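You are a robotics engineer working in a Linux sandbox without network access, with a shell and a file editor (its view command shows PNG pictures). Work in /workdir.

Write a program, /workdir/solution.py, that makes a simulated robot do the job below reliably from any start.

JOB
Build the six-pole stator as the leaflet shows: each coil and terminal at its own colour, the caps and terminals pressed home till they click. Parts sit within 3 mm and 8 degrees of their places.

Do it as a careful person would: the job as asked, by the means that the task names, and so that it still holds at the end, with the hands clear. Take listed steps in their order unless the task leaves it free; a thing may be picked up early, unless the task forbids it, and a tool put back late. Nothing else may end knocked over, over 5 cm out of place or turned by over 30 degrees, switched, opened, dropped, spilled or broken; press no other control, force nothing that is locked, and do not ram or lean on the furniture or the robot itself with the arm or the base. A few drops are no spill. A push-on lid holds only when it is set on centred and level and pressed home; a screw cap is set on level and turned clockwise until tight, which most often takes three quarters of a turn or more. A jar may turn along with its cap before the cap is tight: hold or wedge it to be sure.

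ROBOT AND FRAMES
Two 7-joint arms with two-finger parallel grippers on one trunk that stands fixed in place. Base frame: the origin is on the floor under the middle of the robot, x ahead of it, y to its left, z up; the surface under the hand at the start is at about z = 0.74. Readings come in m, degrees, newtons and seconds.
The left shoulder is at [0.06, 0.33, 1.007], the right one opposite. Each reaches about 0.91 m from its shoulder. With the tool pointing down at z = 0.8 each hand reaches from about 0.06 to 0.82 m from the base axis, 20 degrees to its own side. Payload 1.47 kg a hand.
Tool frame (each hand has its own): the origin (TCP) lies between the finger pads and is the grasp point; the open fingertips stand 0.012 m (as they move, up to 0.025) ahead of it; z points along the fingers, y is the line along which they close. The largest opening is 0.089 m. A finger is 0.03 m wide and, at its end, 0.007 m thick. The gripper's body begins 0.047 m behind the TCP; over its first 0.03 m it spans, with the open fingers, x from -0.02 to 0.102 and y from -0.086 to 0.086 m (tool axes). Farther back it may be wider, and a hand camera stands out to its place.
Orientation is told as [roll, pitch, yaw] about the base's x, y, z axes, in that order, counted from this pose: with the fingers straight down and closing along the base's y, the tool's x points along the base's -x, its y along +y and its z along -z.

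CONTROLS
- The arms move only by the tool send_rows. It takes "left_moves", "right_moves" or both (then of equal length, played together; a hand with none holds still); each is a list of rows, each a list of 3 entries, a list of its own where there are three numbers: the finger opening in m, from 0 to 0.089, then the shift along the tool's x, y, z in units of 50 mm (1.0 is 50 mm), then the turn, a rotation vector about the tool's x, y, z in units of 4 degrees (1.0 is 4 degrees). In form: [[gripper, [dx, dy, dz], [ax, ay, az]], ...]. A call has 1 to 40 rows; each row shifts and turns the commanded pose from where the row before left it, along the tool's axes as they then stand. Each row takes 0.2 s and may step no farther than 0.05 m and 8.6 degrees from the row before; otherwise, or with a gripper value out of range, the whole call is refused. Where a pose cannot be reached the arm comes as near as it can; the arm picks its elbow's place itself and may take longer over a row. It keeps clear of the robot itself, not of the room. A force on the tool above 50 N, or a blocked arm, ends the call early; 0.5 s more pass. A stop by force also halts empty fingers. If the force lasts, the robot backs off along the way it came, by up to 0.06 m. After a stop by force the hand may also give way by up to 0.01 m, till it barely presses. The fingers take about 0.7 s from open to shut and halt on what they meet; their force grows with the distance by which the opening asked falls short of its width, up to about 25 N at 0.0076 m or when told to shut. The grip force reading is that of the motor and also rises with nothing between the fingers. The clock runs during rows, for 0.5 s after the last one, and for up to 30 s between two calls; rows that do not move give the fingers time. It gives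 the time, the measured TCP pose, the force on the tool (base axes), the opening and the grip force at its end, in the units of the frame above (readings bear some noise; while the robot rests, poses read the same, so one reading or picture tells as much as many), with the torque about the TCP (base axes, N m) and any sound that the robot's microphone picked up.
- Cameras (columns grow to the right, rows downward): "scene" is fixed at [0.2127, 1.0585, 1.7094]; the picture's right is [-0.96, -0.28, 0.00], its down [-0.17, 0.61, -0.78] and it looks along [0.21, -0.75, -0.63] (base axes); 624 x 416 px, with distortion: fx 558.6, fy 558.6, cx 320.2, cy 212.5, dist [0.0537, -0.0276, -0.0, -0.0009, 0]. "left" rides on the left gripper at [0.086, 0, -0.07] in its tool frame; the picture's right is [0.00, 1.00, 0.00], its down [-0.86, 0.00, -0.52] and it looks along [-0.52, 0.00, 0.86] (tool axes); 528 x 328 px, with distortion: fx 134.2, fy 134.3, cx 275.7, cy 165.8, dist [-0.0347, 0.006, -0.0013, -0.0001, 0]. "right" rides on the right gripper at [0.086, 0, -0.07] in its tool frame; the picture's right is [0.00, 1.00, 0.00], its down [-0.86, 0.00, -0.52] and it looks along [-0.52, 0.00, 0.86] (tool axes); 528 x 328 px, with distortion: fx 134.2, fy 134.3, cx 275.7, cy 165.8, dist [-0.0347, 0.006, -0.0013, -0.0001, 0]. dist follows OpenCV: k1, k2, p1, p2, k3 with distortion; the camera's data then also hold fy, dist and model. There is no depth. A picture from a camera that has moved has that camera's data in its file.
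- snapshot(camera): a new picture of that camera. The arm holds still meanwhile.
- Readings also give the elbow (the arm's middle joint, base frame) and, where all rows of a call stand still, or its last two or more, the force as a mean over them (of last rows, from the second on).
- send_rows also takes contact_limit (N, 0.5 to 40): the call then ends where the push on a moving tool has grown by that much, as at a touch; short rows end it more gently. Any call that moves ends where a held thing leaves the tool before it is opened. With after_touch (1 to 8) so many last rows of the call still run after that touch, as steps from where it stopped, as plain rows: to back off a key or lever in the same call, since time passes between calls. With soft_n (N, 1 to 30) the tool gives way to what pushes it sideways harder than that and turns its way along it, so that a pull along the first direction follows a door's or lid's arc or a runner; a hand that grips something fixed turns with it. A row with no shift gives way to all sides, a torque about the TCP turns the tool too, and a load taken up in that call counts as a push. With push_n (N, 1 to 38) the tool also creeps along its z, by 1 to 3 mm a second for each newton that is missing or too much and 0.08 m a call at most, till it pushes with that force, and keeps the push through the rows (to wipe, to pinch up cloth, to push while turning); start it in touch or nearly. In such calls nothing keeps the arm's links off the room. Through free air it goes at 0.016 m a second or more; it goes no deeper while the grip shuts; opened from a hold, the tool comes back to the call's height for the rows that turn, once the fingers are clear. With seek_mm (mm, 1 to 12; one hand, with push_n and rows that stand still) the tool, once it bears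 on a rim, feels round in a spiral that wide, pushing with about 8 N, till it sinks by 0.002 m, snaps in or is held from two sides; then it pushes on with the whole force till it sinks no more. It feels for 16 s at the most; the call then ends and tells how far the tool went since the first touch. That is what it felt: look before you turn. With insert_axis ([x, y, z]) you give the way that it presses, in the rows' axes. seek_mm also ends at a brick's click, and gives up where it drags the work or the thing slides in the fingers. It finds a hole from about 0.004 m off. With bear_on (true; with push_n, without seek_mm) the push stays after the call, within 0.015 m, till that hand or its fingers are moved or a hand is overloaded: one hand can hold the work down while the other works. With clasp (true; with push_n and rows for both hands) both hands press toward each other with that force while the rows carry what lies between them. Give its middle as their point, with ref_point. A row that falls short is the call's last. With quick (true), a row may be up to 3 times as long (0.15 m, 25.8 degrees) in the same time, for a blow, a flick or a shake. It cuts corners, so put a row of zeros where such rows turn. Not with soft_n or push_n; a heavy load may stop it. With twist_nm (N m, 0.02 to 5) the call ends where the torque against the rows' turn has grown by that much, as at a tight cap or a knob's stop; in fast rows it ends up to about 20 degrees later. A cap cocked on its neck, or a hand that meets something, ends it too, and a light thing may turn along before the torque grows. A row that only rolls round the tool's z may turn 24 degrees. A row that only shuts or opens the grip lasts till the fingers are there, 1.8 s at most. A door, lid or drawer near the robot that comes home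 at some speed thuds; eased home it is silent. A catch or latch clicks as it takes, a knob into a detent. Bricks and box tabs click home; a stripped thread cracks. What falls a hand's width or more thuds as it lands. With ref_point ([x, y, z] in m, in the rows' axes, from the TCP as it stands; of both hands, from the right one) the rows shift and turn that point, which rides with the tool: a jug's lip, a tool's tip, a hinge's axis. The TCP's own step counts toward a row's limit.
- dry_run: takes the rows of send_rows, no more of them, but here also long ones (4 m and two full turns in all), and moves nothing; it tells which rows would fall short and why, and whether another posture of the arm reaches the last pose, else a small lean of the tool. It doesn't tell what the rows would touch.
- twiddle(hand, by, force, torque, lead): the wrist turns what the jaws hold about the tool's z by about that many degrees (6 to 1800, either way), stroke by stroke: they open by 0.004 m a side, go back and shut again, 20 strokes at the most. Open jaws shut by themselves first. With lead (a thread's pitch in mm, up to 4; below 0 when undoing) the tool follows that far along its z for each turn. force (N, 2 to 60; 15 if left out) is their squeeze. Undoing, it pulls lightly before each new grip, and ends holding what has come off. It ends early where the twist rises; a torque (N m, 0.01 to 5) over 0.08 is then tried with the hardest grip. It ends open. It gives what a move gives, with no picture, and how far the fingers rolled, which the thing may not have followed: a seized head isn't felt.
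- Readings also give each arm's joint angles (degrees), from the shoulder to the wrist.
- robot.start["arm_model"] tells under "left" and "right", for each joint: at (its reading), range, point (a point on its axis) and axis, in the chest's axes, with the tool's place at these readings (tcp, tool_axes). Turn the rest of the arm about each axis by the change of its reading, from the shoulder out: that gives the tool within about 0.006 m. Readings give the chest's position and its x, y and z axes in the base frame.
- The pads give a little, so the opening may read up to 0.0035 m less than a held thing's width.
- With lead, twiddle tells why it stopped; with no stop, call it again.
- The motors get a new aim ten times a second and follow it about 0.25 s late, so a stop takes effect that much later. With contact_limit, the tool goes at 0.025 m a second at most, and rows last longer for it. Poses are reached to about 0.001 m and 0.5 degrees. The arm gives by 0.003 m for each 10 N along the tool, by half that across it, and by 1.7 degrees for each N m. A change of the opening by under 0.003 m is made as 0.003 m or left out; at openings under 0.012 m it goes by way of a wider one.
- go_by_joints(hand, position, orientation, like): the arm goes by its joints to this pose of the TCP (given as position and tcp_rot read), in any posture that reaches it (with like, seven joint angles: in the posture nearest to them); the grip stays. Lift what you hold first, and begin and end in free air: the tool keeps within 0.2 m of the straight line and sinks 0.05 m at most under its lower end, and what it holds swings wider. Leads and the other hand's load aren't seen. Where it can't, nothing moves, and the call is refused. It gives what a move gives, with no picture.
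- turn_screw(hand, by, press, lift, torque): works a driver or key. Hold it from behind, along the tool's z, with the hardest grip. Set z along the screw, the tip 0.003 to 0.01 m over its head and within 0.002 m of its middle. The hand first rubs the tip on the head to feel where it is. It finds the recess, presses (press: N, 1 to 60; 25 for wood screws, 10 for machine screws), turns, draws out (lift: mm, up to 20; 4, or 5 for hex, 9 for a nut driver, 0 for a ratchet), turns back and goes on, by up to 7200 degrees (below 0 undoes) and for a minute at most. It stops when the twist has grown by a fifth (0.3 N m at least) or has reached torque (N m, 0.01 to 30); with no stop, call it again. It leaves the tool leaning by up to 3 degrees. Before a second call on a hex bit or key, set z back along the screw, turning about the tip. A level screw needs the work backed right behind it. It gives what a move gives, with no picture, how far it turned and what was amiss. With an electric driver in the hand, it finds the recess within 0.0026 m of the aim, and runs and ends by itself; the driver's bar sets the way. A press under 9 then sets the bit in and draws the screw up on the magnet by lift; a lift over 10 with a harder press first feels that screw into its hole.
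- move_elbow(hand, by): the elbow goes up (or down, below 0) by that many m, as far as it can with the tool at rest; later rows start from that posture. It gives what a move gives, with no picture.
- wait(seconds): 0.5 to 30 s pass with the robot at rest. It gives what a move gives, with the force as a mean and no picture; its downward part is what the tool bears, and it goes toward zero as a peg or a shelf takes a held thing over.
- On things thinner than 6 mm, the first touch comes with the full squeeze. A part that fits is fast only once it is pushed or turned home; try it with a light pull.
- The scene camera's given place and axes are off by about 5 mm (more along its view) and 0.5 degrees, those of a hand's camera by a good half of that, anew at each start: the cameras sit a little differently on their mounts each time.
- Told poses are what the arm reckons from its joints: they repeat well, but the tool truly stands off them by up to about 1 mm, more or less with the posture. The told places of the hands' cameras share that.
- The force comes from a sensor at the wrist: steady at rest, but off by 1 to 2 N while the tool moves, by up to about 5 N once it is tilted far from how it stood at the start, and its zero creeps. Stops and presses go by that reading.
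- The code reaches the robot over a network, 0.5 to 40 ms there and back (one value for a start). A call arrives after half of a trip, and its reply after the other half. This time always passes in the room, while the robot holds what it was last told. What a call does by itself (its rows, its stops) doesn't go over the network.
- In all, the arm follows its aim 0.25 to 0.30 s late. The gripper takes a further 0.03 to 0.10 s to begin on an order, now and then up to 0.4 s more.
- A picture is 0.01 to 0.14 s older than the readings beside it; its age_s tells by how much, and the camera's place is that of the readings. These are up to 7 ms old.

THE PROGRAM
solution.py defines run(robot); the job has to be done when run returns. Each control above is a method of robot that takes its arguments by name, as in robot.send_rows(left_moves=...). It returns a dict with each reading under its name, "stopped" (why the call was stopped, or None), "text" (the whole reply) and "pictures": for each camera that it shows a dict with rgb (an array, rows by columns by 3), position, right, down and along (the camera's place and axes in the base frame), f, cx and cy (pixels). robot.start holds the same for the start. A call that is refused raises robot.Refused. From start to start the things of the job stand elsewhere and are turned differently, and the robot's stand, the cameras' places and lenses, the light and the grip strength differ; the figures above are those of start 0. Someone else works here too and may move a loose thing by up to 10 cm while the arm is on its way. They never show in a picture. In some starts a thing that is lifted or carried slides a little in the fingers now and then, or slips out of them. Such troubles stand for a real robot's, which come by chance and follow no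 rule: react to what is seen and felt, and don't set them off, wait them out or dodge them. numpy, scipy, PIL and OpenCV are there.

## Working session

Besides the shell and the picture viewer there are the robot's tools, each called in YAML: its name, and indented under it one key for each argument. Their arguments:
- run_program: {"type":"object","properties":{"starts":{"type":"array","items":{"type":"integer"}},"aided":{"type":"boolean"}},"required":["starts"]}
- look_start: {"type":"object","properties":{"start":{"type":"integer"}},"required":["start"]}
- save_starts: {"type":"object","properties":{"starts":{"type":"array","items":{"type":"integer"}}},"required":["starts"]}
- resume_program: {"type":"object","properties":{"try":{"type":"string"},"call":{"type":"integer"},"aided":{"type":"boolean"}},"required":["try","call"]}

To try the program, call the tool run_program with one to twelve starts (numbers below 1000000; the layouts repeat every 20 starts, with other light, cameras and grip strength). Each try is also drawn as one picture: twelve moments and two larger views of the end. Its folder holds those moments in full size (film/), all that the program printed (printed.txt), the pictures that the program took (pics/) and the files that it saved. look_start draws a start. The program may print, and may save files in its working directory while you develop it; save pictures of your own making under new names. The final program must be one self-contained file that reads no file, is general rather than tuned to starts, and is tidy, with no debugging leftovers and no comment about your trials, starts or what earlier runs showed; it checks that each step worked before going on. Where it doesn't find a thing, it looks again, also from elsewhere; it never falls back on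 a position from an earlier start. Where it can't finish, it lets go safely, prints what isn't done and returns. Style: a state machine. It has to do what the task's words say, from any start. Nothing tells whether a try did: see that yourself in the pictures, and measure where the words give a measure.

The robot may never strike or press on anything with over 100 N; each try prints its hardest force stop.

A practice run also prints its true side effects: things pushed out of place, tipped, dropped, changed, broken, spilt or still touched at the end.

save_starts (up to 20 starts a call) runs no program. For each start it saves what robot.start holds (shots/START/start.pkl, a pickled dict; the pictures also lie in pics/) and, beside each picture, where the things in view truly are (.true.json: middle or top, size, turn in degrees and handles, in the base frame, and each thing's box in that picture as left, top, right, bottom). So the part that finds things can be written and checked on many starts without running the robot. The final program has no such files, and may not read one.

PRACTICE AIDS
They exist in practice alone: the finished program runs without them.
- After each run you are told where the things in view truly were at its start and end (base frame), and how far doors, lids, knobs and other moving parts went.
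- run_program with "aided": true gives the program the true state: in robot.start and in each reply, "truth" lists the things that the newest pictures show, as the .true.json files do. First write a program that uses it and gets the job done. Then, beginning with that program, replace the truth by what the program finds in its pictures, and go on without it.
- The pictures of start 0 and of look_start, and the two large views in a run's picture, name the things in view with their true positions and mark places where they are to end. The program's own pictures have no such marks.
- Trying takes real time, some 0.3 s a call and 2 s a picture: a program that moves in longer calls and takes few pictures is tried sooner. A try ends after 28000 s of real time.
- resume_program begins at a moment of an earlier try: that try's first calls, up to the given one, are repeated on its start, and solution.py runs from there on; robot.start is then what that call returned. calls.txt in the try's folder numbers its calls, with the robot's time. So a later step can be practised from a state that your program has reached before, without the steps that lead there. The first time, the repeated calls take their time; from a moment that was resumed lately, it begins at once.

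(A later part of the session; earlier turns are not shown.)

run_program:
  starts: [192,193,194,195,196,197,198,199,200,201,202,203]
  aided: true

```text
start 192: the program ran to its end; ended at 1199 s after 660 calls; force stops 0; side effects: none; picture: runs/030_start192/film.png
truly, at the start (base frame, m): yellow-topped pole coil middle [0.34, 0.142, 0.774], turned 22.0 degrees; green-topped pole coil middle [0.364, 0.23, 0.774], turned -42.0 degrees; red-topped pole coil middle [0.273, 0.333, 0.774], turned 26.0 degrees; yellow-topped pole coil middle [0.511, 0.113, 0.774], turned 135.0 degrees; green-topped pole coil middle [0.256, 0.095, 0.774], turned 67.0 degrees; red-topped pole coil middle [0.338, 0.305, 0.774], turned -76.0 degrees; cream pole wedge middle [0.563, -0.03, 0.774], turned -153.0 degrees; cream pole wedge middle [0.512, 0.297, 0.774], turned 97.0 degrees; cream pole wedge middle [0.529, 0.236, 0.774], turned 123.0 degrees; cream pole wedge middle [0.239, 0.192, 0.774], turned -2.0 degrees; cream pole wedge middle [0.483, 0.341, 0.774], turned -19.0 degrees; cream pole wedge middle [0.575, 0.148, 0.774], turned -119.0 degrees; black connection ring middle [0.513, -0.214, 0.747], turned -85.0 degrees; white push cap middle [0.257, -0.346, 0.747], turned 171.0 degrees; white push cap middle [0.355, -0.42, 0.747], turned 26.0 degrees; white push cap middle [0.4, -0.296, 0.747], turned -80.0 degrees
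truly, at the end (base frame, m): yellow-topped pole coil middle [0.42, 0.018, 0.78], turned 90.0 degrees; green-topped pole coil middle [0.462, -0.055, 0.78], turned -30.0 degrees; red-topped pole coil middle [0.378, -0.054, 0.78], turned -150.0 degrees; yellow-topped pole coil middle [0.42, -0.078, 0.78], turned -90.0 degrees; green-topped pole coil middle [0.378, -0.005, 0.78], turned 150.0 degrees; red-topped pole coil middle [0.461, -0.006, 0.78], turned 30.0 degrees; cream pole wedge middle [0.471, -0.03, 0.78], turned 0.0 degrees; cream pole wedge middle [0.393, -0.075, 0.78], turned -120.0 degrees; cream pole wedge middle [0.394, 0.015, 0.78], turned 121.0 degrees; cream pole wedge middle [0.367, -0.03, 0.78], turned -180.0 degrees; cream pole wedge middle [0.446, -0.076, 0.78], turned -60.0 degrees; cream pole wedge middle [0.445, 0.015, 0.78], turned 60.0 degrees; black connection ring middle [0.431, -0.03, 0.821], turned -90.0 degrees; white push cap middle [0.496, -0.03, 0.831], turned 177.0 degrees; white push cap middle [0.392, 0.04, 0.831], turned 63.0 degrees; white push cap middle [0.392, -0.101, 0.831], turned -32.0 degrees
Done.

start 193: the program ran to its end; ended at 1469 s after 790 calls; force stops 0; side effects: none; picture: runs/030_start193/film.png
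truly, at the start (base frame, m): yellow-topped pole coil middle [0.306, -0.012, 0.774], turned -32.0 degrees; green-topped pole coil middle [0.495, 0.195, 0.774], turned 124.0 degrees; red-topped pole coil middle [0.436, 0.364, 0.774], turned -164.0 degrees; yellow-topped pole coil middle [0.474, 0.122, 0.774], turned 98.0 degrees; green-topped pole coil middle [0.413, 0.212, 0.774], turned -102.0 degrees; red-topped pole coil middle [0.599, 0.27, 0.774], turned 61.0 degrees; cream pole wedge middle [0.669, 0.27, 0.774], turned 142.0 degrees; cream pole wedge middle [0.617, -0.03, 0.774], turned -63.0 degrees; cream pole wedge middle [0.375, 0.093, 0.774], turned -17.0 degrees; cream pole wedge middle [0.36, -0.002, 0.774], turned -162.0 degrees; cream pole wedge middle [0.463, 0.284, 0.774], turned -125.0 degrees; cream pole wedge middle [0.293, 0.185, 0.774], turned 164.0 degrees; black connection ring middle [0.557, -0.245, 0.747], turned 107.0 degrees; white push cap middle [0.478, -0.45, 0.747], turned 147.0 degrees; white push cap middle [0.391, -0.35, 0.747], turned -26.0 degrees; white push cap middle [0.439, -0.304, 0.747], turned -95.0 degrees
truly, at the end (base frame, m): yellow-topped pole coil middle [0.47, 0.017, 0.78], turned 90.0 degrees; green-topped pole coil middle [0.512, -0.054, 0.78], turned -31.0 degrees; yellow-topped pole coil middle [0.469, -0.079, 0.78], turned -90.0 degrees; green-topped pole coil middle [0.428, -0.005, 0.78], turned 150.0 degrees; red-topped pole coil middle [0.512, -0.005, 0.78], turned 30.0 degrees; cream pole wedge middle [0.496, 0.015, 0.78], turned 61.0 degrees; cream pole wedge middle [0.495, -0.074, 0.78], turned -59.0 degrees; cream pole wedge middle [0.418, -0.03, 0.78], turned -177.0 degrees; cream pole wedge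 middle [0.444, 0.016, 0.78], turned 120.0 degrees; black connection ring middle [0.481, -0.03, 0.821], turned -90.0 degrees; white push cap middle [0.546, -0.03, 0.831], turned -53.0 degrees; white push cap middle [0.442, 0.04, 0.831], turned 50.0 degrees; white push cap middle [0.442, -0.101, 0.831], turned -91.0 degrees; yellow phase terminal middle [0.424, -0.003, 0.835], turned 140.0 degrees; green phase terminal middle [0.417, -0.029, 0.835], turned 153.0 degrees; red phase terminal middle [0.424, -0.056, 0.835], turned 135.0 degrees
Done.

start 194: the program ran to its end; ended at 1227 s after 712 calls; force stops 0; side effects: none; picture: runs/030_start194/film.png
truly, at the start (base frame, m): yellow-topped pole coil middle [0.27, 0.126, 0.774], turned 23.0 degrees; green-topped pole coil middle [0.512, 0.313, 0.774], turned 98.0 degrees; red-topped pole coil middle [0.282, 0.428, 0.774], turned 103.0 degrees; yellow-topped pole coil middle [0.456, 0.198, 0.774], turned -1.0 degrees; green-topped pole coil middle [0.262, 0.195, 0.774], turned -110.0 degrees; red-topped pole coil middle [0.326, 0.337, 0.774], turned 6.0 degrees; cream pole wedge middle [0.505, -0.045, 0.774], turned 70.0 degrees; cream pole wedge middle [0.403, 0.326, 0.774], turned 65.0 degrees; cream pole wedge middle [0.31, 0.499, 0.774], turned -98.0 degrees; cream pole wedge middle [0.559, 0.428, 0.774], turned -122.0 degrees; cream pole wedge middle [0.269, 0.323, 0.774], turned 22.0 degrees; cream pole wedge middle [0.461, 0.423, 0.774], turned -32.0 degrees; black connection ring middle [0.431, -0.167, 0.747], turned 9.0 degrees; white push cap middle [0.49, -0.365, 0.747], turned 110.0 degrees; white push cap middle [0.353, -0.304, 0.747], turned 43.0 degrees; white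 push cap middle [0.549, -0.307, 0.747], turned 45.0 degrees
truly, at the end (base frame, m): green-topped pole coil middle [0.377, 0.094, 0.78], turned 150.0 degrees; cream pole wedge middle [0.394, 0.025, 0.78], turned -119.0 degrees; cream pole wedge middle [0.368, 0.069, 0.78], turned 179.0 degrees; black connection ring middle [0.431, 0.07, 0.821], turned -90.0 degrees; white push cap middle [0.392, -0.001, 0.831], turned 73.0 degrees; white push cap middle [0.496, 0.07, 0.831], turned 138.0 degrees; yellow phase terminal middle [0.374, 0.097, 0.835], turned -22.0 degrees; green phase terminal middle [0.367, 0.071, 0.835], turned -163.0 degrees; red phase terminal middle [0.374, 0.044, 0.835], turned -167.0 degrees; rear end shield middle [0.305, -0.83, 0.75], turned -95.0 degrees
Done.

start 195: the program ran to its end; ended at 1329 s after 726 calls; force stops 0; side effects: none; picture: runs/030_start195/film.png
truly, at the start (base frame, m): yellow-topped pole coil middle [0.414, 0.011, 0.774], turned -84.0 degrees; green-topped pole coil middle [0.556, 0.171, 0.774], turned 95.0 degrees; red-topped pole coil middle [0.454, 0.198, 0.774], turned 157.0 degrees; yellow-topped pole coil middle [0.596, 0.08, 0.774], turned 151.0 degrees; green-topped pole coil middle [0.48, 0.135, 0.774], turned 162.0 degrees; red-topped pole coil middle [0.598, 0.255, 0.774], turned -155.0 degrees; cream pole wedge middle [0.454, 0.063, 0.774], turned 161.0 degrees; cream pole wedge middle [0.662, 0.204, 0.774], turned -59.0 degrees; cream pole wedge middle [0.682, 0.118, 0.774], turned 24.0 degrees; cream pole wedge middle [0.733, 0.052, 0.774], turned -30.0 degrees; cream pole wedge middle [0.791, 0.369, 0.774], turned 39.0 degrees; cream pole wedge middle [0.529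, 0.077, 0.774], turned 148.0 degrees; black connection ring middle [0.704, -0.285, 0.747], turned 93.0 degrees; white push cap middle [0.643, -0.466, 0.747], turned -53.0 degrees; white push cap middle [0.541, -0.45, 0.747], turned -12.0 degrees; white push cap middle [0.579, -0.396, 0.747], turned -127.0 degrees
truly, at the end (base frame, m): yellow-topped pole coil middle [0.57, -0.129, 0.78], turned -90.0 degrees; green-topped pole coil middle [0.528, -0.056, 0.78], turned 150.0 degrees; red-topped pole coil middle [0.528, -0.104, 0.78], turned -150.0 degrees; yellow-topped pole coil middle [0.57, -0.032, 0.78], turned 90.0 degrees; green-topped pole coil middle [0.611, -0.104, 0.78], turned -30.0 degrees; red-topped pole coil middle [0.612, -0.056, 0.78], turned 30.0 degrees; cream pole wedge middle [0.595, -0.036, 0.78], turned 60.0 degrees; cream pole wedge middle [0.519, -0.08, 0.78], turned -179.0 degrees; cream pole wedge middle [0.622, -0.079, 0.78], turned 0.0 degrees; cream pole wedge middle [0.596, -0.125, 0.78], turned -60.0 degrees; cream pole wedge middle [0.545, -0.124, 0.78], turned -120.0 degrees; black connection ring middle [0.581, -0.08, 0.821], turned -90.0 degrees; white push cap middle [0.542, -0.151, 0.831], turned -23.0 degrees; white push cap middle [0.542, -0.01, 0.831], turned 38.0 degrees; white push cap middle [0.646, -0.08, 0.831], turned -19.0 degrees; yellow phase terminal middle [0.524, -0.053, 0.835], turned 119.0 degrees
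Done.

start 196: the program ran to its end; ended at 1456 s after 856 calls; force stops 0; side effects: none; picture: runs/030_start196/film.png
truly, at the start (base frame, m): yellow-topped pole coil middle [0.375, 0.053, 0.774], turned -136.0 degrees; green-topped pole coil middle [0.44, 0.171, 0.774], turned -114.0 degrees; red-topped pole coil middle [0.359, 0.27, 0.774], turned 13.0 degrees; yellow-topped pole coil middle [0.507, 0.183, 0.774], turned 174.0 degrees; green-topped pole coil middle [0.432, 0.262, 0.774], turned -123.0 degrees; red-topped pole coil middle [0.467, 0.353, 0.774], turned 67.0 degrees; cream pole wedge middle [0.346, -0.086, 0.774], turned 97.0 degrees; cream pole wedge middle [0.467, 0.436, 0.774], turned -173.0 degrees; cream pole wedge middle [0.542, 0.296, 0.774], turned 137.0 degrees; cream pole wedge middle [0.617, 0.228, 0.774], turned 179.0 degrees; cream pole wedge middle [0.479, 0.108, 0.774], turned -20.0 degrees; cream pole wedge middle [0.412, 0.329, 0.774], turned -7.0 degrees; black connection ring middle [0.618, -0.232, 0.747], turned -71.0 degrees; white push cap middle [0.435, -0.372, 0.747], turned 159.0 degrees; white push cap middle [0.496, -0.331, 0.747], turned -55.0 degrees; yellow phase terminal middle [0.476, -0.232, 0.747], turned 32.0 degrees
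truly, at the end (base frame, m): yellow-topped pole coil middle [0.52, 0.018, 0.78], turned 90.0 degrees; green-topped pole coil middle [0.562, -0.054, 0.78], turned -31.0 degrees; red-topped pole coil middle [0.562, -0.005, 0.78], turned 30.0 degrees; yellow-topped pole coil middle [0.52, -0.078, 0.78], turned -90.0 degrees; green-topped pole coil middle [0.478, -0.005, 0.78], turned 150.0 degrees; red-topped pole coil middle [0.477, -0.054, 0.78], turned -150.0 degrees; cream pole wedge middle [0.546, 0.015, 0.78], turned 60.0 degrees; cream pole wedge middle [0.546, -0.074, 0.78], turned -61.0 degrees; cream pole wedge middle [0.494, 0.015, 0.78], turned 121.0 degrees; cream pole wedge middle [0.494, -0.074, 0.78], turned -120.0 degrees; cream pole wedge middle [0.571, -0.029, 0.78], turned 0.0 degrees; cream pole wedge middle [0.468, -0.03, 0.78], turned -179.0 degrees; black connection ring middle [0.53, -0.031, 0.821], turned -90.0 degrees; white push cap middle [0.492, -0.101, 0.831], turned -29.0 degrees; white push cap middle [0.596, -0.03, 0.831], turned -46.0 degrees; white push cap middle [0.492, 0.04, 0.831], turned -83.0 degrees
Done.

start 197: the program ran to its end; ended at 1205 s after 659 calls; force stops 0; side effects: none; picture: runs/030_start197/film.png
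truly, at the start (base frame, m): yellow-topped pole coil middle [0.28, 0.407, 0.774], turned 13.0 degrees; green-topped pole coil middle [0.462, 0.345, 0.774], turned -59.0 degrees; red-topped pole coil middle [0.284, 0.506, 0.774], turned -159.0 degrees; yellow-topped pole coil middle [0.476, 0.28, 0.774], turned 175.0 degrees; green-topped pole coil middle [0.346, 0.256, 0.774], turned 178.0 degrees; red-topped pole coil middle [0.411, 0.492, 0.774], turned -168.0 degrees; cream pole wedge middle [0.506, 0.418, 0.774], turned -82.0 degrees; cream pole wedge middle [0.572, -0.072, 0.774], turned 151.0 degrees; cream pole wedge middle [0.273, 0.188, 0.774], turned 105.0 degrees; cream pole wedge middle [0.534, 0.319, 0.774], turned -158.0 degrees; cream pole wedge middle [0.615, 0.504, 0.774], turned -16.0 degrees; cream pole wedge middle [0.543, 0.258, 0.774], turned 5.0 degrees; black connection ring middle [0.457, -0.064, 0.747], turned -93.0 degrees; white push cap middle [0.414, -0.236, 0.747], turned -152.0 degrees; white push cap middle [0.501, -0.249, 0.747], turned 105.0 degrees; white push cap middle [0.659, -0.119, 0.747], turned 3.0 degrees
truly, at the end (base frame, m): yellow-topped pole coil middle [0.42, 0.071, 0.78], turned -90.0 degrees; green-topped pole coil middle [0.378, 0.144, 0.78], turned 150.0 degrees; red-topped pole coil middle [0.378, 0.096, 0.78], turned -150.0 degrees; yellow-topped pole coil middle [0.42, 0.168, 0.78], turned 90.0 degrees; green-topped pole coil middle [0.462, 0.096, 0.78], turned -30.0 degrees; red-topped pole coil middle [0.462, 0.145, 0.78], turned 30.0 degrees; cream pole wedge middle [0.368, 0.121, 0.78], turned 180.0 degrees; cream pole wedge middle [0.445, 0.076, 0.78], turned -60.0 degrees; cream pole wedge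 middle [0.393, 0.165, 0.78], turned 120.0 degrees; cream pole wedge middle [0.393, 0.076, 0.78], turned -120.0 degrees; cream pole wedge middle [0.445, 0.165, 0.78], turned 60.0 degrees; black connection ring middle [0.431, 0.12, 0.821], turned -90.0 degrees; white push cap middle [0.392, 0.049, 0.831], turned 46.0 degrees; white push cap middle [0.496, 0.12, 0.831], turned -111.0 degrees; white push cap middle [0.392, 0.19, 0.831], turned 111.0 degrees; yellow phase terminal middle [0.374, 0.146, 0.835], turned 135.0 degrees
Done.

start 198: the program ran to its end; ended at 1187 s after 659 calls; force stops 0; side effects: none; picture: runs/030_start198/film.png
truly, at the start (base frame, m): yellow-topped pole coil middle [0.438, 0.246, 0.774], turned 138.0 degrees; green-topped pole coil middle [0.538, 0.283, 0.774], turned -49.0 degrees; red-topped pole coil middle [0.339, 0.394, 0.774], turned 63.0 degrees; yellow-topped pole coil middle [0.514, 0.201, 0.774], turned 16.0 degrees; green-topped pole coil middle [0.37, 0.103, 0.774], turned 98.0 degrees; red-topped pole coil middle [0.512, 0.471, 0.774], turned -143.0 degrees; cream pole wedge middle [0.378, 0.32, 0.774], turned -43.0 degrees; cream pole wedge middle [0.447, 0.453, 0.774], turned 9.0 degrees; cream pole wedge middle [0.467, 0.358, 0.774], turned 96.0 degrees; cream pole wedge middle [0.618, 0.225, 0.774], turned 66.0 degrees; cream pole wedge middle [0.556, 0.4, 0.774], turned 44.0 degrees; cream pole wedge middle [0.641, 0.294, 0.774], turned -70.0 degrees; black connection ring middle [0.535, -0.136, 0.747], turned -59.0 degrees; white push cap middle [0.395, -0.333, 0.747], turned -103.0 degrees; white push cap middle [0.695, -0.281, 0.747], turned 19.0 degrees; white push cap middle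 [0.704, -0.236, 0.747], turned -148.0 degrees
truly, at the end (base frame, m): yellow-topped pole coil middle [0.52, 0.021, 0.78], turned -90.0 degrees; green-topped pole coil middle [0.478, 0.094, 0.78], turned 150.0 degrees; red-topped pole coil middle [0.562, 0.095, 0.78], turned 30.0 degrees; yellow-topped pole coil middle [0.52, 0.118, 0.78], turned 90.0 degrees; green-topped pole coil middle [0.561, 0.046, 0.78], turned -30.0 degrees; red-topped pole coil middle [0.478, 0.046, 0.78], turned -150.0 degrees; cream pole wedge middle [0.494, 0.115, 0.78], turned 120.0 degrees; cream pole wedge middle [0.546, 0.026, 0.78], turned -60.0 degrees; cream pole wedge middle [0.469, 0.07, 0.78], turned -180.0 degrees; cream pole wedge middle [0.493, 0.025, 0.78], turned -120.0 degrees; cream pole wedge middle [0.546, 0.115, 0.78], turned 61.0 degrees; black connection ring middle [0.531, 0.07, 0.821], turned -90.0 degrees; white push cap middle [0.492, 0.14, 0.831], turned 148.0 degrees; white push cap middle [0.492, -0.001, 0.831], turned -152.0 degrees; white push cap middle [0.596, 0.07, 0.831], turned 72.0 degrees; yellow phase terminal middle [0.475, 0.096, 0.835], turned 104.0 degrees
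Done.

start 199: the program ran to its end; ended at 1250 s after 678 calls; force stops 0; side effects: none; picture: runs/030_start199/film.png
truly, at the start (base frame, m): yellow-topped pole coil middle [0.448, 0.226, 0.774], turned 58.0 degrees; green-topped pole coil middle [0.641, 0.22, 0.774], turned 126.0 degrees; red-topped pole coil middle [0.427, 0.296, 0.774], turned -19.0 degrees; yellow-topped pole coil middle [0.547, 0.197, 0.774], turned -42.0 degrees; green-topped pole coil middle [0.351, 0.217, 0.774], turned -45.0 degrees; red-topped pole coil middle [0.505, 0.401, 0.774], turned 88.0 degrees; cream pole wedge middle [0.535, 0.334, 0.774], turned -94.0 degrees; cream pole wedge middle [0.378, 0.384, 0.774], turned -27.0 degrees; cream pole wedge middle [0.653, 0.135, 0.774], turned -134.0 degrees; cream pole wedge middle [0.421, 0.507, 0.774], turned 23.0 degrees; cream pole wedge middle [0.607, 0.294, 0.774], turned -37.0 degrees; cream pole wedge middle [0.738, 0.338, 0.774], turned 125.0 degrees; black connection ring middle [0.564, -0.14, 0.747], turned -11.0 degrees; white push cap middle [0.582, -0.295, 0.747], turned -174.0 degrees; white push cap middle [0.448, -0.368, 0.747], turned 151.0 degrees; white push cap middle [0.675, -0.301, 0.747], turned 41.0 degrees
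truly, at the end (base frame, m): yellow-topped pole coil middle [0.52, 0.118, 0.78], turned 90.0 degrees; green-topped pole coil middle [0.561, 0.046, 0.78], turned -30.0 degrees; red-topped pole coil middle [0.561, 0.094, 0.78], turned 30.0 degrees; yellow-topped pole coil middle [0.519, 0.021, 0.78], turned -89.0 degrees; green-topped pole coil middle [0.478, 0.094, 0.78], turned 150.0 degrees; red-topped pole coil middle [0.478, 0.046, 0.78], turned -150.0 degrees; cream pole wedge middle [0.493, 0.115, 0.78], turned 120.0 degrees; cream pole wedge middle [0.493, 0.024, 0.78], turned -120.0 degrees; cream pole wedge middle [0.546, 0.024, 0.78], turned -60.0 degrees; cream pole wedge middle [0.546, 0.115, 0.78], turned 60.0 degrees; cream pole wedge middle [0.468, 0.07, 0.78], turned 179.0 degrees; black connection ring middle [0.53, 0.07, 0.821], turned -90.0 degrees; white push cap middle [0.596, 0.07, 0.831], turned 10.0 degrees; white push cap middle [0.492, 0.14, 0.831], turned -175.0 degrees; white push cap middle [0.492, -0.001, 0.831], turned 81.0 degrees; yellow phase terminal middle [0.474, 0.096, 0.835], turned 62.0 degrees
Done.

start 200: the program ran to its end; ended at 1296 s after 741 calls; force stops 0; side effects: none; picture: runs/030_start200/film.png
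truly, at the start (base frame, m): yellow-topped pole coil middle [0.427, -0.053, 0.774], turned 85.0 degrees; green-topped pole coil middle [0.719, 0.137, 0.774], turned -173.0 degrees; red-topped pole coil middle [0.403, 0.274, 0.774], turned 95.0 degrees; yellow-topped pole coil middle [0.701, 0.015, 0.774], turned -52.0 degrees; green-topped pole coil middle [0.504, 0.197, 0.774], turned 56.0 degrees; red-topped pole coil middle [0.588, 0.221, 0.774], turned 140.0 degrees; cream pole wedge middle [0.538, 0.092, 0.774], turned -48.0 degrees; cream pole wedge middle [0.46, 0.144, 0.774], turned -84.0 degrees; cream pole wedge middle [0.574, 0.357, 0.774], turned 156.0 degrees; cream pole wedge middle [0.711, 0.348, 0.774], turned -133.0 degrees; cream pole wedge middle [0.689, 0.457, 0.774], turned 60.0 degrees; cream pole wedge middle [0.593, 0.291, 0.774], turned -4.0 degrees; black connection ring middle [0.645, -0.268, 0.747], turned 73.0 degrees; white push cap middle [0.636, -0.468, 0.747], turned -4.0 degrees; white push cap middle [0.568, -0.482, 0.747], turned -177.0 degrees; white push cap middle [0.73, -0.458, 0.747], turned -121.0 degrees
truly, at the end (base frame, m): yellow-topped pole coil middle [0.571, 0.019, 0.78], turned 90.0 degrees; green-topped pole coil middle [0.528, -0.006, 0.78], turned 150.0 degrees; red-topped pole coil middle [0.528, -0.054, 0.78], turned -150.0 degrees; yellow-topped pole coil middle [0.57, -0.079, 0.78], turned -90.0 degrees; green-topped pole coil middle [0.612, -0.055, 0.78], turned -30.0 degrees; red-topped pole coil middle [0.611, -0.006, 0.78], turned 30.0 degrees; cream pole wedge middle [0.596, -0.076, 0.78], turned -60.0 degrees; cream pole wedge middle [0.621, -0.03, 0.78], turned 1.0 degrees; cream pole wedge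 middle [0.545, 0.015, 0.78], turned 120.0 degrees; cream pole wedge middle [0.518, -0.03, 0.78], turned 180.0 degrees; cream pole wedge middle [0.544, -0.075, 0.78], turned -120.0 degrees; cream pole wedge middle [0.596, 0.015, 0.78], turned 60.0 degrees; black connection ring middle [0.581, -0.03, 0.821], turned -90.0 degrees; white push cap middle [0.542, -0.101, 0.831], turned 57.0 degrees; white push cap middle [0.646, -0.03, 0.831], turned 96.0 degrees; yellow phase terminal middle [0.525, -0.003, 0.835], turned 121.0 degrees
Done.

start 201: the program ran to its end; ended at 1390 s after 768 calls; force stops 0; side effects: none; picture: runs/030_start201/film.png
truly, at the start (base frame, m): yellow-topped pole coil middle [0.292, 0.081, 0.774], turned 46.0 degrees; green-topped pole coil middle [0.371, 0.246, 0.774], turned 108.0 degrees; red-topped pole coil middle [0.299, 0.355, 0.774], turned -151.0 degrees; yellow-topped pole coil middle [0.438, 0.111, 0.774], turned -124.0 degrees; green-topped pole coil middle [0.339, 0.16, 0.774], turned 13.0 degrees; red-topped pole coil middle [0.439, 0.353, 0.774], turned 53.0 degrees; cream pole wedge middle [0.48, 0.204, 0.774], turned 137.0 degrees; cream pole wedge middle [0.289, -0.079, 0.774], turned -19.0 degrees; cream pole wedge middle [0.342, 0.025, 0.774], turned 80.0 degrees; cream pole wedge middle [0.643, 0.365, 0.774], turned 112.0 degrees; cream pole wedge middle [0.494, 0.154, 0.774], turned 27.0 degrees; cream pole wedge middle [0.622, 0.088, 0.774], turned -127.0 degrees; black connection ring middle [0.506, -0.231, 0.747], turned -100.0 degrees; white push cap middle [0.444, -0.391, 0.747], turned 79.0 degrees; white push cap middle [0.391, -0.388, 0.747], turned 162.0 degrees; white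 push cap middle [0.522, -0.357, 0.747], turned -175.0 degrees
truly, at the end (base frame, m): yellow-topped pole coil middle [0.47, 0.019, 0.78], turned 90.0 degrees; green-topped pole coil middle [0.511, -0.054, 0.78], turned -30.0 degrees; red-topped pole coil middle [0.428, -0.054, 0.78], turned -150.0 degrees; yellow-topped pole coil middle [0.47, -0.078, 0.78], turned -90.0 degrees; green-topped pole coil middle [0.428, -0.005, 0.78], turned 150.0 degrees; red-topped pole coil middle [0.511, -0.006, 0.78], turned 30.0 degrees; cream pole wedge middle [0.444, -0.074, 0.78], turned -120.0 degrees; cream pole wedge middle [0.444, 0.015, 0.78], turned 120.0 degrees; cream pole wedge middle [0.522, -0.03, 0.78], turned 0.0 degrees; cream pole wedge middle [0.495, -0.075, 0.78], turned -60.0 degrees; cream pole wedge middle [0.495, 0.014, 0.78], turned 60.0 degrees; cream pole wedge middle [0.418, -0.03, 0.78], turned 179.0 degrees; black connection ring middle [0.481, -0.029, 0.821], turned -90.0 degrees; white push cap middle [0.442, 0.04, 0.831], turned 175.0 degrees; white push cap middle [0.546, -0.03, 0.831], turned 160.0 degrees; white push cap middle [0.442, -0.1, 0.831], turned 24.0 degrees
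Done.

start 202: the program ran to its end; ended at 1444 s after 773 calls; force stops 0; side effects: none; picture: runs/030_start202/film.png
truly, at the start (base frame, m): yellow-topped pole coil middle [0.319, 0.053, 0.774], turned -13.0 degrees; green-topped pole coil middle [0.387, 0.12, 0.774], turned 178.0 degrees; red-topped pole coil middle [0.369, 0.4, 0.774], turned 4.0 degrees; yellow-topped pole coil middle [0.426, 0.192, 0.774], turned 157.0 degrees; green-topped pole coil middle [0.342, 0.203, 0.774], turned 88.0 degrees; red-topped pole coil middle [0.429, 0.296, 0.774], turned -97.0 degrees; cream pole wedge middle [0.325, -0.007, 0.774], turned 133.0 degrees; cream pole wedge middle [0.573, 0.188, 0.774], turned -88.0 degrees; cream pole wedge middle [0.608, -0.195, 0.774], turned -54.0 degrees; cream pole wedge middle [0.31, 0.308, 0.774], turned -40.0 degrees; cream pole wedge middle [0.556, 0.125, 0.774], turned 143.0 degrees; cream pole wedge middle [0.494, 0.236, 0.774], turned 76.0 degrees; black connection ring middle [0.482, -0.223, 0.747], turned -75.0 degrees; white push cap middle [0.428, -0.349, 0.747], turned -171.0 degrees; white push cap middle [0.573, -0.371, 0.747], turned -73.0 degrees; yellow phase terminal middle [0.29, -0.303, 0.747], turned -82.0 degrees
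truly, at the end (base frame, m): yellow-topped pole coil middle [0.47, 0.018, 0.78], turned 90.0 degrees; green-topped pole coil middle [0.512, -0.054, 0.78], turned -31.0 degrees; red-topped pole coil middle [0.428, -0.054, 0.78], turned -150.0 degrees; yellow-topped pole coil middle [0.47, -0.078, 0.78], turned -90.0 degrees; green-topped pole coil middle [0.428, -0.006, 0.78], turned 150.0 degrees; red-topped pole coil middle [0.512, -0.006, 0.78], turned 30.0 degrees; cream pole wedge middle [0.418, -0.029, 0.78], turned 180.0 degrees; cream pole wedge middle [0.522, -0.029, 0.78], turned 0.0 degrees; cream pole wedge middle [0.443, -0.075, 0.78], turned -120.0 degrees; cream pole wedge middle [0.444, 0.014, 0.78], turned 120.0 degrees; cream pole wedge middle [0.495, -0.075, 0.78], turned -60.0 degrees; cream pole wedge middle [0.497, 0.015, 0.78], turned 60.0 degrees; black connection ring middle [0.481, -0.03, 0.821], turned -90.0 degrees; yellow phase terminal middle [0.424, -0.003, 0.835], turned 119.0 degrees; green phase terminal middle [0.417, -0.03, 0.835], turned -175.0 degrees; red phase terminal middle [0.424, -0.056, 0.835], turned -145.0 degrees
Done.

start 203: the program ran to its end; ended at 1160 s after 655 calls; force stops 0; side effects: none; picture: runs/030_start203/film.png
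truly, at the start (base frame, m): yellow-topped pole coil middle [0.322, 0.113, 0.774], turned 103.0 degrees; green-topped pole coil middle [0.511, 0.16, 0.774], turned 164.0 degrees; red-topped pole coil middle [0.347, 0.355, 0.774], turned -40.0 degrees; yellow-topped pole coil middle [0.516, 0.089, 0.774], turned 85.0 degrees; green-topped pole coil middle [0.447, 0.139, 0.774], turned 158.0 degrees; red-topped pole coil middle [0.348, 0.27, 0.774], turned -46.0 degrees; cream pole wedge middle [0.312, 0.014, 0.774], turned -45.0 degrees; cream pole wedge middle [0.572, 0.257, 0.774], turned -10.0 degrees; cream pole wedge middle [0.627, -0.081, 0.774], turned 10.0 degrees; cream pole wedge middle [0.703, 0.381, 0.774], turned 145.0 degrees; cream pole wedge middle [0.52, 0.273, 0.774], turned -98.0 degrees; cream pole wedge middle [0.503, 0.389, 0.774], turned -9.0 degrees; black connection ring middle [0.542, -0.229, 0.747], turned 159.0 degrees; white push cap middle [0.52, -0.364, 0.747], turned 72.0 degrees; white push cap middle [0.414, -0.48, 0.747], turned 6.0 degrees; white push cap middle [0.589, -0.386, 0.747], turned 14.0 degrees
truly, at the end (base frame, m): yellow-topped pole coil middle [0.47, -0.079, 0.78], turned -90.0 degrees; green-topped pole coil middle [0.512, -0.054, 0.78], turned -30.0 degrees; red-topped pole coil middle [0.428, -0.055, 0.78], turned -150.0 degrees; yellow-topped pole coil middle [0.471, 0.019, 0.78], turned 91.0 degrees; green-topped pole coil middle [0.428, -0.006, 0.78], turned 149.0 degrees; red-topped pole coil middle [0.512, -0.006, 0.78], turned 30.0 degrees; cream pole wedge middle [0.522, -0.03, 0.78], turned 0.0 degrees; cream pole wedge middle [0.496, 0.014, 0.78], turned 61.0 degrees; cream pole wedge middle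 [0.496, -0.075, 0.78], turned -60.0 degrees; cream pole wedge middle [0.445, -0.074, 0.78], turned -120.0 degrees; cream pole wedge middle [0.444, 0.015, 0.78], turned 121.0 degrees; cream pole wedge middle [0.418, -0.03, 0.78], turned 179.0 degrees; black connection ring middle [0.481, -0.03, 0.821], turned -90.0 degrees; white push cap middle [0.442, -0.101, 0.831], turned 53.0 degrees; white push cap middle [0.546, -0.03, 0.831], turned 60.0 degrees; green phase terminal middle [0.417, -0.03, 0.835], turned 128.0 degrees
Done.
```

```bash
cd /workdir; python3 dev/sm.py 030 | tail -80; grep -h "rattle \[" runs/030_*/log.txt | awk '{print}' | head -90 | tr '\n' ' '
```

```text
030_start192  j | coR j p0 | coR p0 | coR p0 | coL p0 | coL p0 | coL p0 | weL p14 | weL j p14 | weL p13 | weL p13 | weL j p14 | weL p14 | riR p1 | caR p0 RATT P12 | caR p1 RATT P18 | caR p1 RATT P24 | teR LET_ SEAR j | teR p2 RATT P12 | teR> | teR j j p2 RATT j P18 | teR> | teR j p2 RATT P12 REPO
030_start193  | coR p0 | coR p0 | coL j p0 | coL p0 | coL p0 | coL p0 | weL p13 | weL p13 | weL DROP SEAR | weL p13 | weL p13 | weL j j p13 | weL> | weR> j j | weR DROP SEAR | weR p13 | riR p3 | caR SEAR | caR p1 RATT P18 | caR p0 RATT P18 | caR p0 RATT P18 | teR j PUT_ j | teR> j j DROP SEAR j | teR j j p1 RATT P24 | teR p1 RATT P12 | teR> | teR | teR p1 RATT P18 REPO
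030_start194  j j | coL p3 | coL j p0 | coL p0 | coL p0 | coL p33 p0 | coL p36 p0 | weL j p14 | weL p13 | weL p13 | weL p13 | weL p14 | weL p13 | riL SEAR | riR p0 | caR p4 p5 p4 p0 RATT P24 | caR p4 p5 p4 p0 RATT P31 | caR p5 p6 p0 RATT P24 | teR p10 p11 p1 RATT P12 | teR> | teR | teR p2 RATT P18 | teR> | teR | teR p11 p12 p5 RATT P18 REPO
030_start195  j j | coR p34 p0 | coR p0 | coR p0 | coL p0 | coL p0 | coL p0 | weL p14 | weL p13 | weL p14 | weL p13 | weL> j | weR p13 | weL> j | weR j p13 | riR LET_ SEAR | riR p1 | caR p3 p3 RATT P31 | caR p4 p6 p0 RATT P24 | caR p4 p6 p1 RATT P18 | teR> | teR j p0 RATT P12 | teR> | teR p1 RATT P18 | teR p2 RATT P18 REPO
030_start196  | coR p35 p1 | coL p0 | coL p0 | coL p38 p38 p38 p38 p2 | coL p0 | coL DROP SEAR | coL> LET_ SEAR | coL> | coL> | coL SEAR | coL> | coL j p-1 | weL p14 | weL p47 p47 p13 | weL p13 | weL j p14 | weL p14 | weL p13 | riR p16 p1 | caR p1 RATT P24 | caR p1 RATT P12 | caR p0 RATT P24 | teR p1 RATT P12 | teR> | teR j p1 RATT P18 | teR p11 p12 p12 p12 p12 p12 p12 p12 p12 p12 p12 p11 p11 p12 p12 p12 p11 p11 p12 PUT_ | teR p9 p10 p0 RATT P24 REPO
030_start197  j j j j | coL p0 | coL p0 | coL p-1 | coL p0 | coL p-1 | coL p-1 | weL p13 | weL p14 | weL p14 | weL p14 | weL p12 | weL p13 | riL p18 p12 p17 p17 p15 p15 p7 | caR p1 RATT P24 | caR p1 RATT P18 | caR j p0 RATT P18 | teR p1 RATT P24 | teL> | teL j j p11 p1 RATT j P12 | teL p1 RATT P18 REPO
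030_start198  j | coL p0 | coL p0 | coL p0 | coL p0 | coL p0 | coL j p0 | weL p12 | weL p14 | weL p14 | weL p13 | weL p13 | weL p13 | riL p9 p0 | caR j p1 RATT P24 | caR p1 RATT P12 | caR j p0 RATT P24 | teR> | teR j | teR p1 RATT P24 | teR j p2 RATT P24 | teR> | teL j p0 RATT P24 REPO
030_start199  j | coL p0 | coL p0 | coL j p0 | coL p0 | coL p0 | coL p0 | weL p13 | weL j p13 | weL p14 | weL j p13 | weL p13 | weL p14 | riL p3 | caR p0 RATT P18 | caR p1 RATT P24 | caR p1 RATT P24 | teR> | teR p1 RATT P18 | teL p11 p1 RATT P12 | teR> | teL j j PUT_ j | teL p1 RATT P24 REPO
030_start200  | coR p0 | coL> | coL p0 | coL p0 | coL p0 | coL p0 | coL p3 | weL DROP SEAR | weL p12 | weL p13 | weL p13 | weL p13 | weL p13 | weL> | weL p13 | riR j p0 | caR p6 p6 p4 p4 p6 p4 p6 p4 p5 p6 p5 p5 p7 p1 RATT P24 | caR p4 p1 RATT P24 | caR p4 p1 RATT P24 | teR> | teR p2 RATT P12 | teR> j | teR p2 RATT P18 | teR p11 p11 p11 p1 RATT P18 REPO
030_start201  | coR p5 | coL p0 | coL p0 | coL p0 | coL p-1 | coL p36 p0 | weL p13 | weL p13 | weL p14 | weL p13 | weL p14 | weL p14 | riR DROP SEAR j | riR p11 p0 | caR DROP SEAR j | caR p-2 RATT PUT_ | caR p0 RATT P12 | caR p0 RATT P12 | caR p8 p8 p8 p8 p8 p8 p8 p8 p8 p8 p8 p8 p8 p8 p8 p8 p8 p8 p8 PUT_ | caR | caR | caR j p1 RATT P12 | teR p0 RATT P12 | teR j j p1 RATT P18 | teR p0 RATT P12 REPO
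030_start202  j | coR p0 | coR p4 | coR DROP SEAR | coL p0 | coL> | coL> | coL p0 | coL p0 | coL p0 | weL j DROP SEAR j | weL p13 | weL p13 | weL p14 | weL p13 | weR p13 | weR> j | weL> j | weL p13 | riR p0 | caR DROP SEAR | caR p0 RATT P31 | caR p1 RATT P18 | caR p0 RATT P18 | teR j p2 RATT P18 | teR> | teR p1 RATT P18 | teR p1 RATT P24 REPO
030_start203  | coR p0 | coR p0 | coR j p0 | coR p0 | coL p0 | coL p0 | weL p13 | weL p13 | weL p13 | weL p13 | weL j | weL j p14 | weR p13 | riR p0 | caR p6 p1 RATT P31 | caR p4 p0 RATT P24 | caR p1 RATT P24 | teR p2 RATT P18 | teR> | teR p2 RATT P12 | teR> | teR p1 RATT j P24 REPO
  rattle [0.3 0.4 0.5]   rattle [-0.2  1.   0.7]   rattle [-0.2 -0.  -0. ]   rattle [-0.5  0.9  0.4]   rattle [-0.4  0.8  0. ]   rattle [-0.1  0.4 -0.1]   rattle [ 0.2  0.5 -0.4]   rattle [-0.   0.1 -0.2]   rattle [ 0.3  0.6 -0.2]   rattle [-0.6  1.3  0.3]   rattle [-0.2  1.6 -0.1]   rattle [0.  1.8 0.1]   rattle [-0.1  0.3  0.3]   rattle [0.  0.8 0.4]   rattle [0.  0.1 0.2]   rattle [-0.   0.2  0. ]   rattle [ 0.3  0.3 -0.1]   rattle [-0.   1.9 -0.2]   rattle [ 0.   0.4 -0. ]   rattle [-0.2  0.9  0.1]   rattle [-0.2  0.6 -0.4]   rattle [-1.   2.  -0.3]   rattle [-0.1  2.5  0.6]   rattle [-0.2  0.3  0.1]   rattle [0.2 0.8 0. ]   rattle [-0.3  0.4 -0.1]   rattle [0.1 0.5 0.1]   rattle [0. 0. 0.]   rattle [-0.6  0.9  0.7]   rattle [-0.1  2.1  0.5]   rattle [ 0.2  0.4 -0.3]   rattle [-0.  -0.1  0. ]   rattle [ 0.1  0.  -0.3]   rattle [-0.5  0.5 -0.2]   rattle [ 0.1 -0.2 -0.1]   rattle [-0.   1.1 -0.5]   rattle [ 0.   0.1 -0.1]   rattle [ 0.1  0.4 -0.2]   rattle [0.1 0.5 0.2]   rattle [-0.1  1.6  0.4]   rattle [-0.6  2.5 -0. ]   rattle [ 0.2  1.1 -0. ]   rattle [ 0.  -0.4 -1.1]   rattle [0.  0.1 0. ]   rattle [-0.  -0.1 -0. ]   rattle [0.4 0.8 0.8]   rattle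 [-0.6  1.3 -0.2]   rattle [ 0.5  1.1 -0.2]   rattle [ 0.1  0.2 -0. ]   rattle [ 0.6  0.3 -1. ]   rattle [ 0.2  0.6 -0.9]   rattle [-0.1  1.9  0.2]   rattle [ 0.   0.1 -0. ]   rattle [ 0.  -0.1 -0. ]   rattle [0.4 5.1 0. ]   rattle [-0.2  0.2 -0.7]   rattle [-0.1  0.2 -0.4]   rattle [ 0.1  0.5 -0.2]   rattle [-0.2  0.8 -0.5]   rattle [-0.4  1.4  0.3]   rattle [ 0.3  0.3 -0.3]   rattle [-0.2  0.1  0.5]   rattle [ 0.6  0.7 -0.5]   rattle [0.1 0.6 0.4]   rattle [-0.3  1.4  0.3]   rattle [-0.3  0.8  0.4]   rattle [-0.2  1.3  0.8]   rattle [-0.1  0.6 -0.3]   rattle [-0.1 -0.   0.1]   rattle [-0.1  0.9 -0.5]   rattle [ 0.5  0.4 -0.2]   rattle [-0.3  0.4  0.6]   rattle [-0.   0.1 -0.1] 
```

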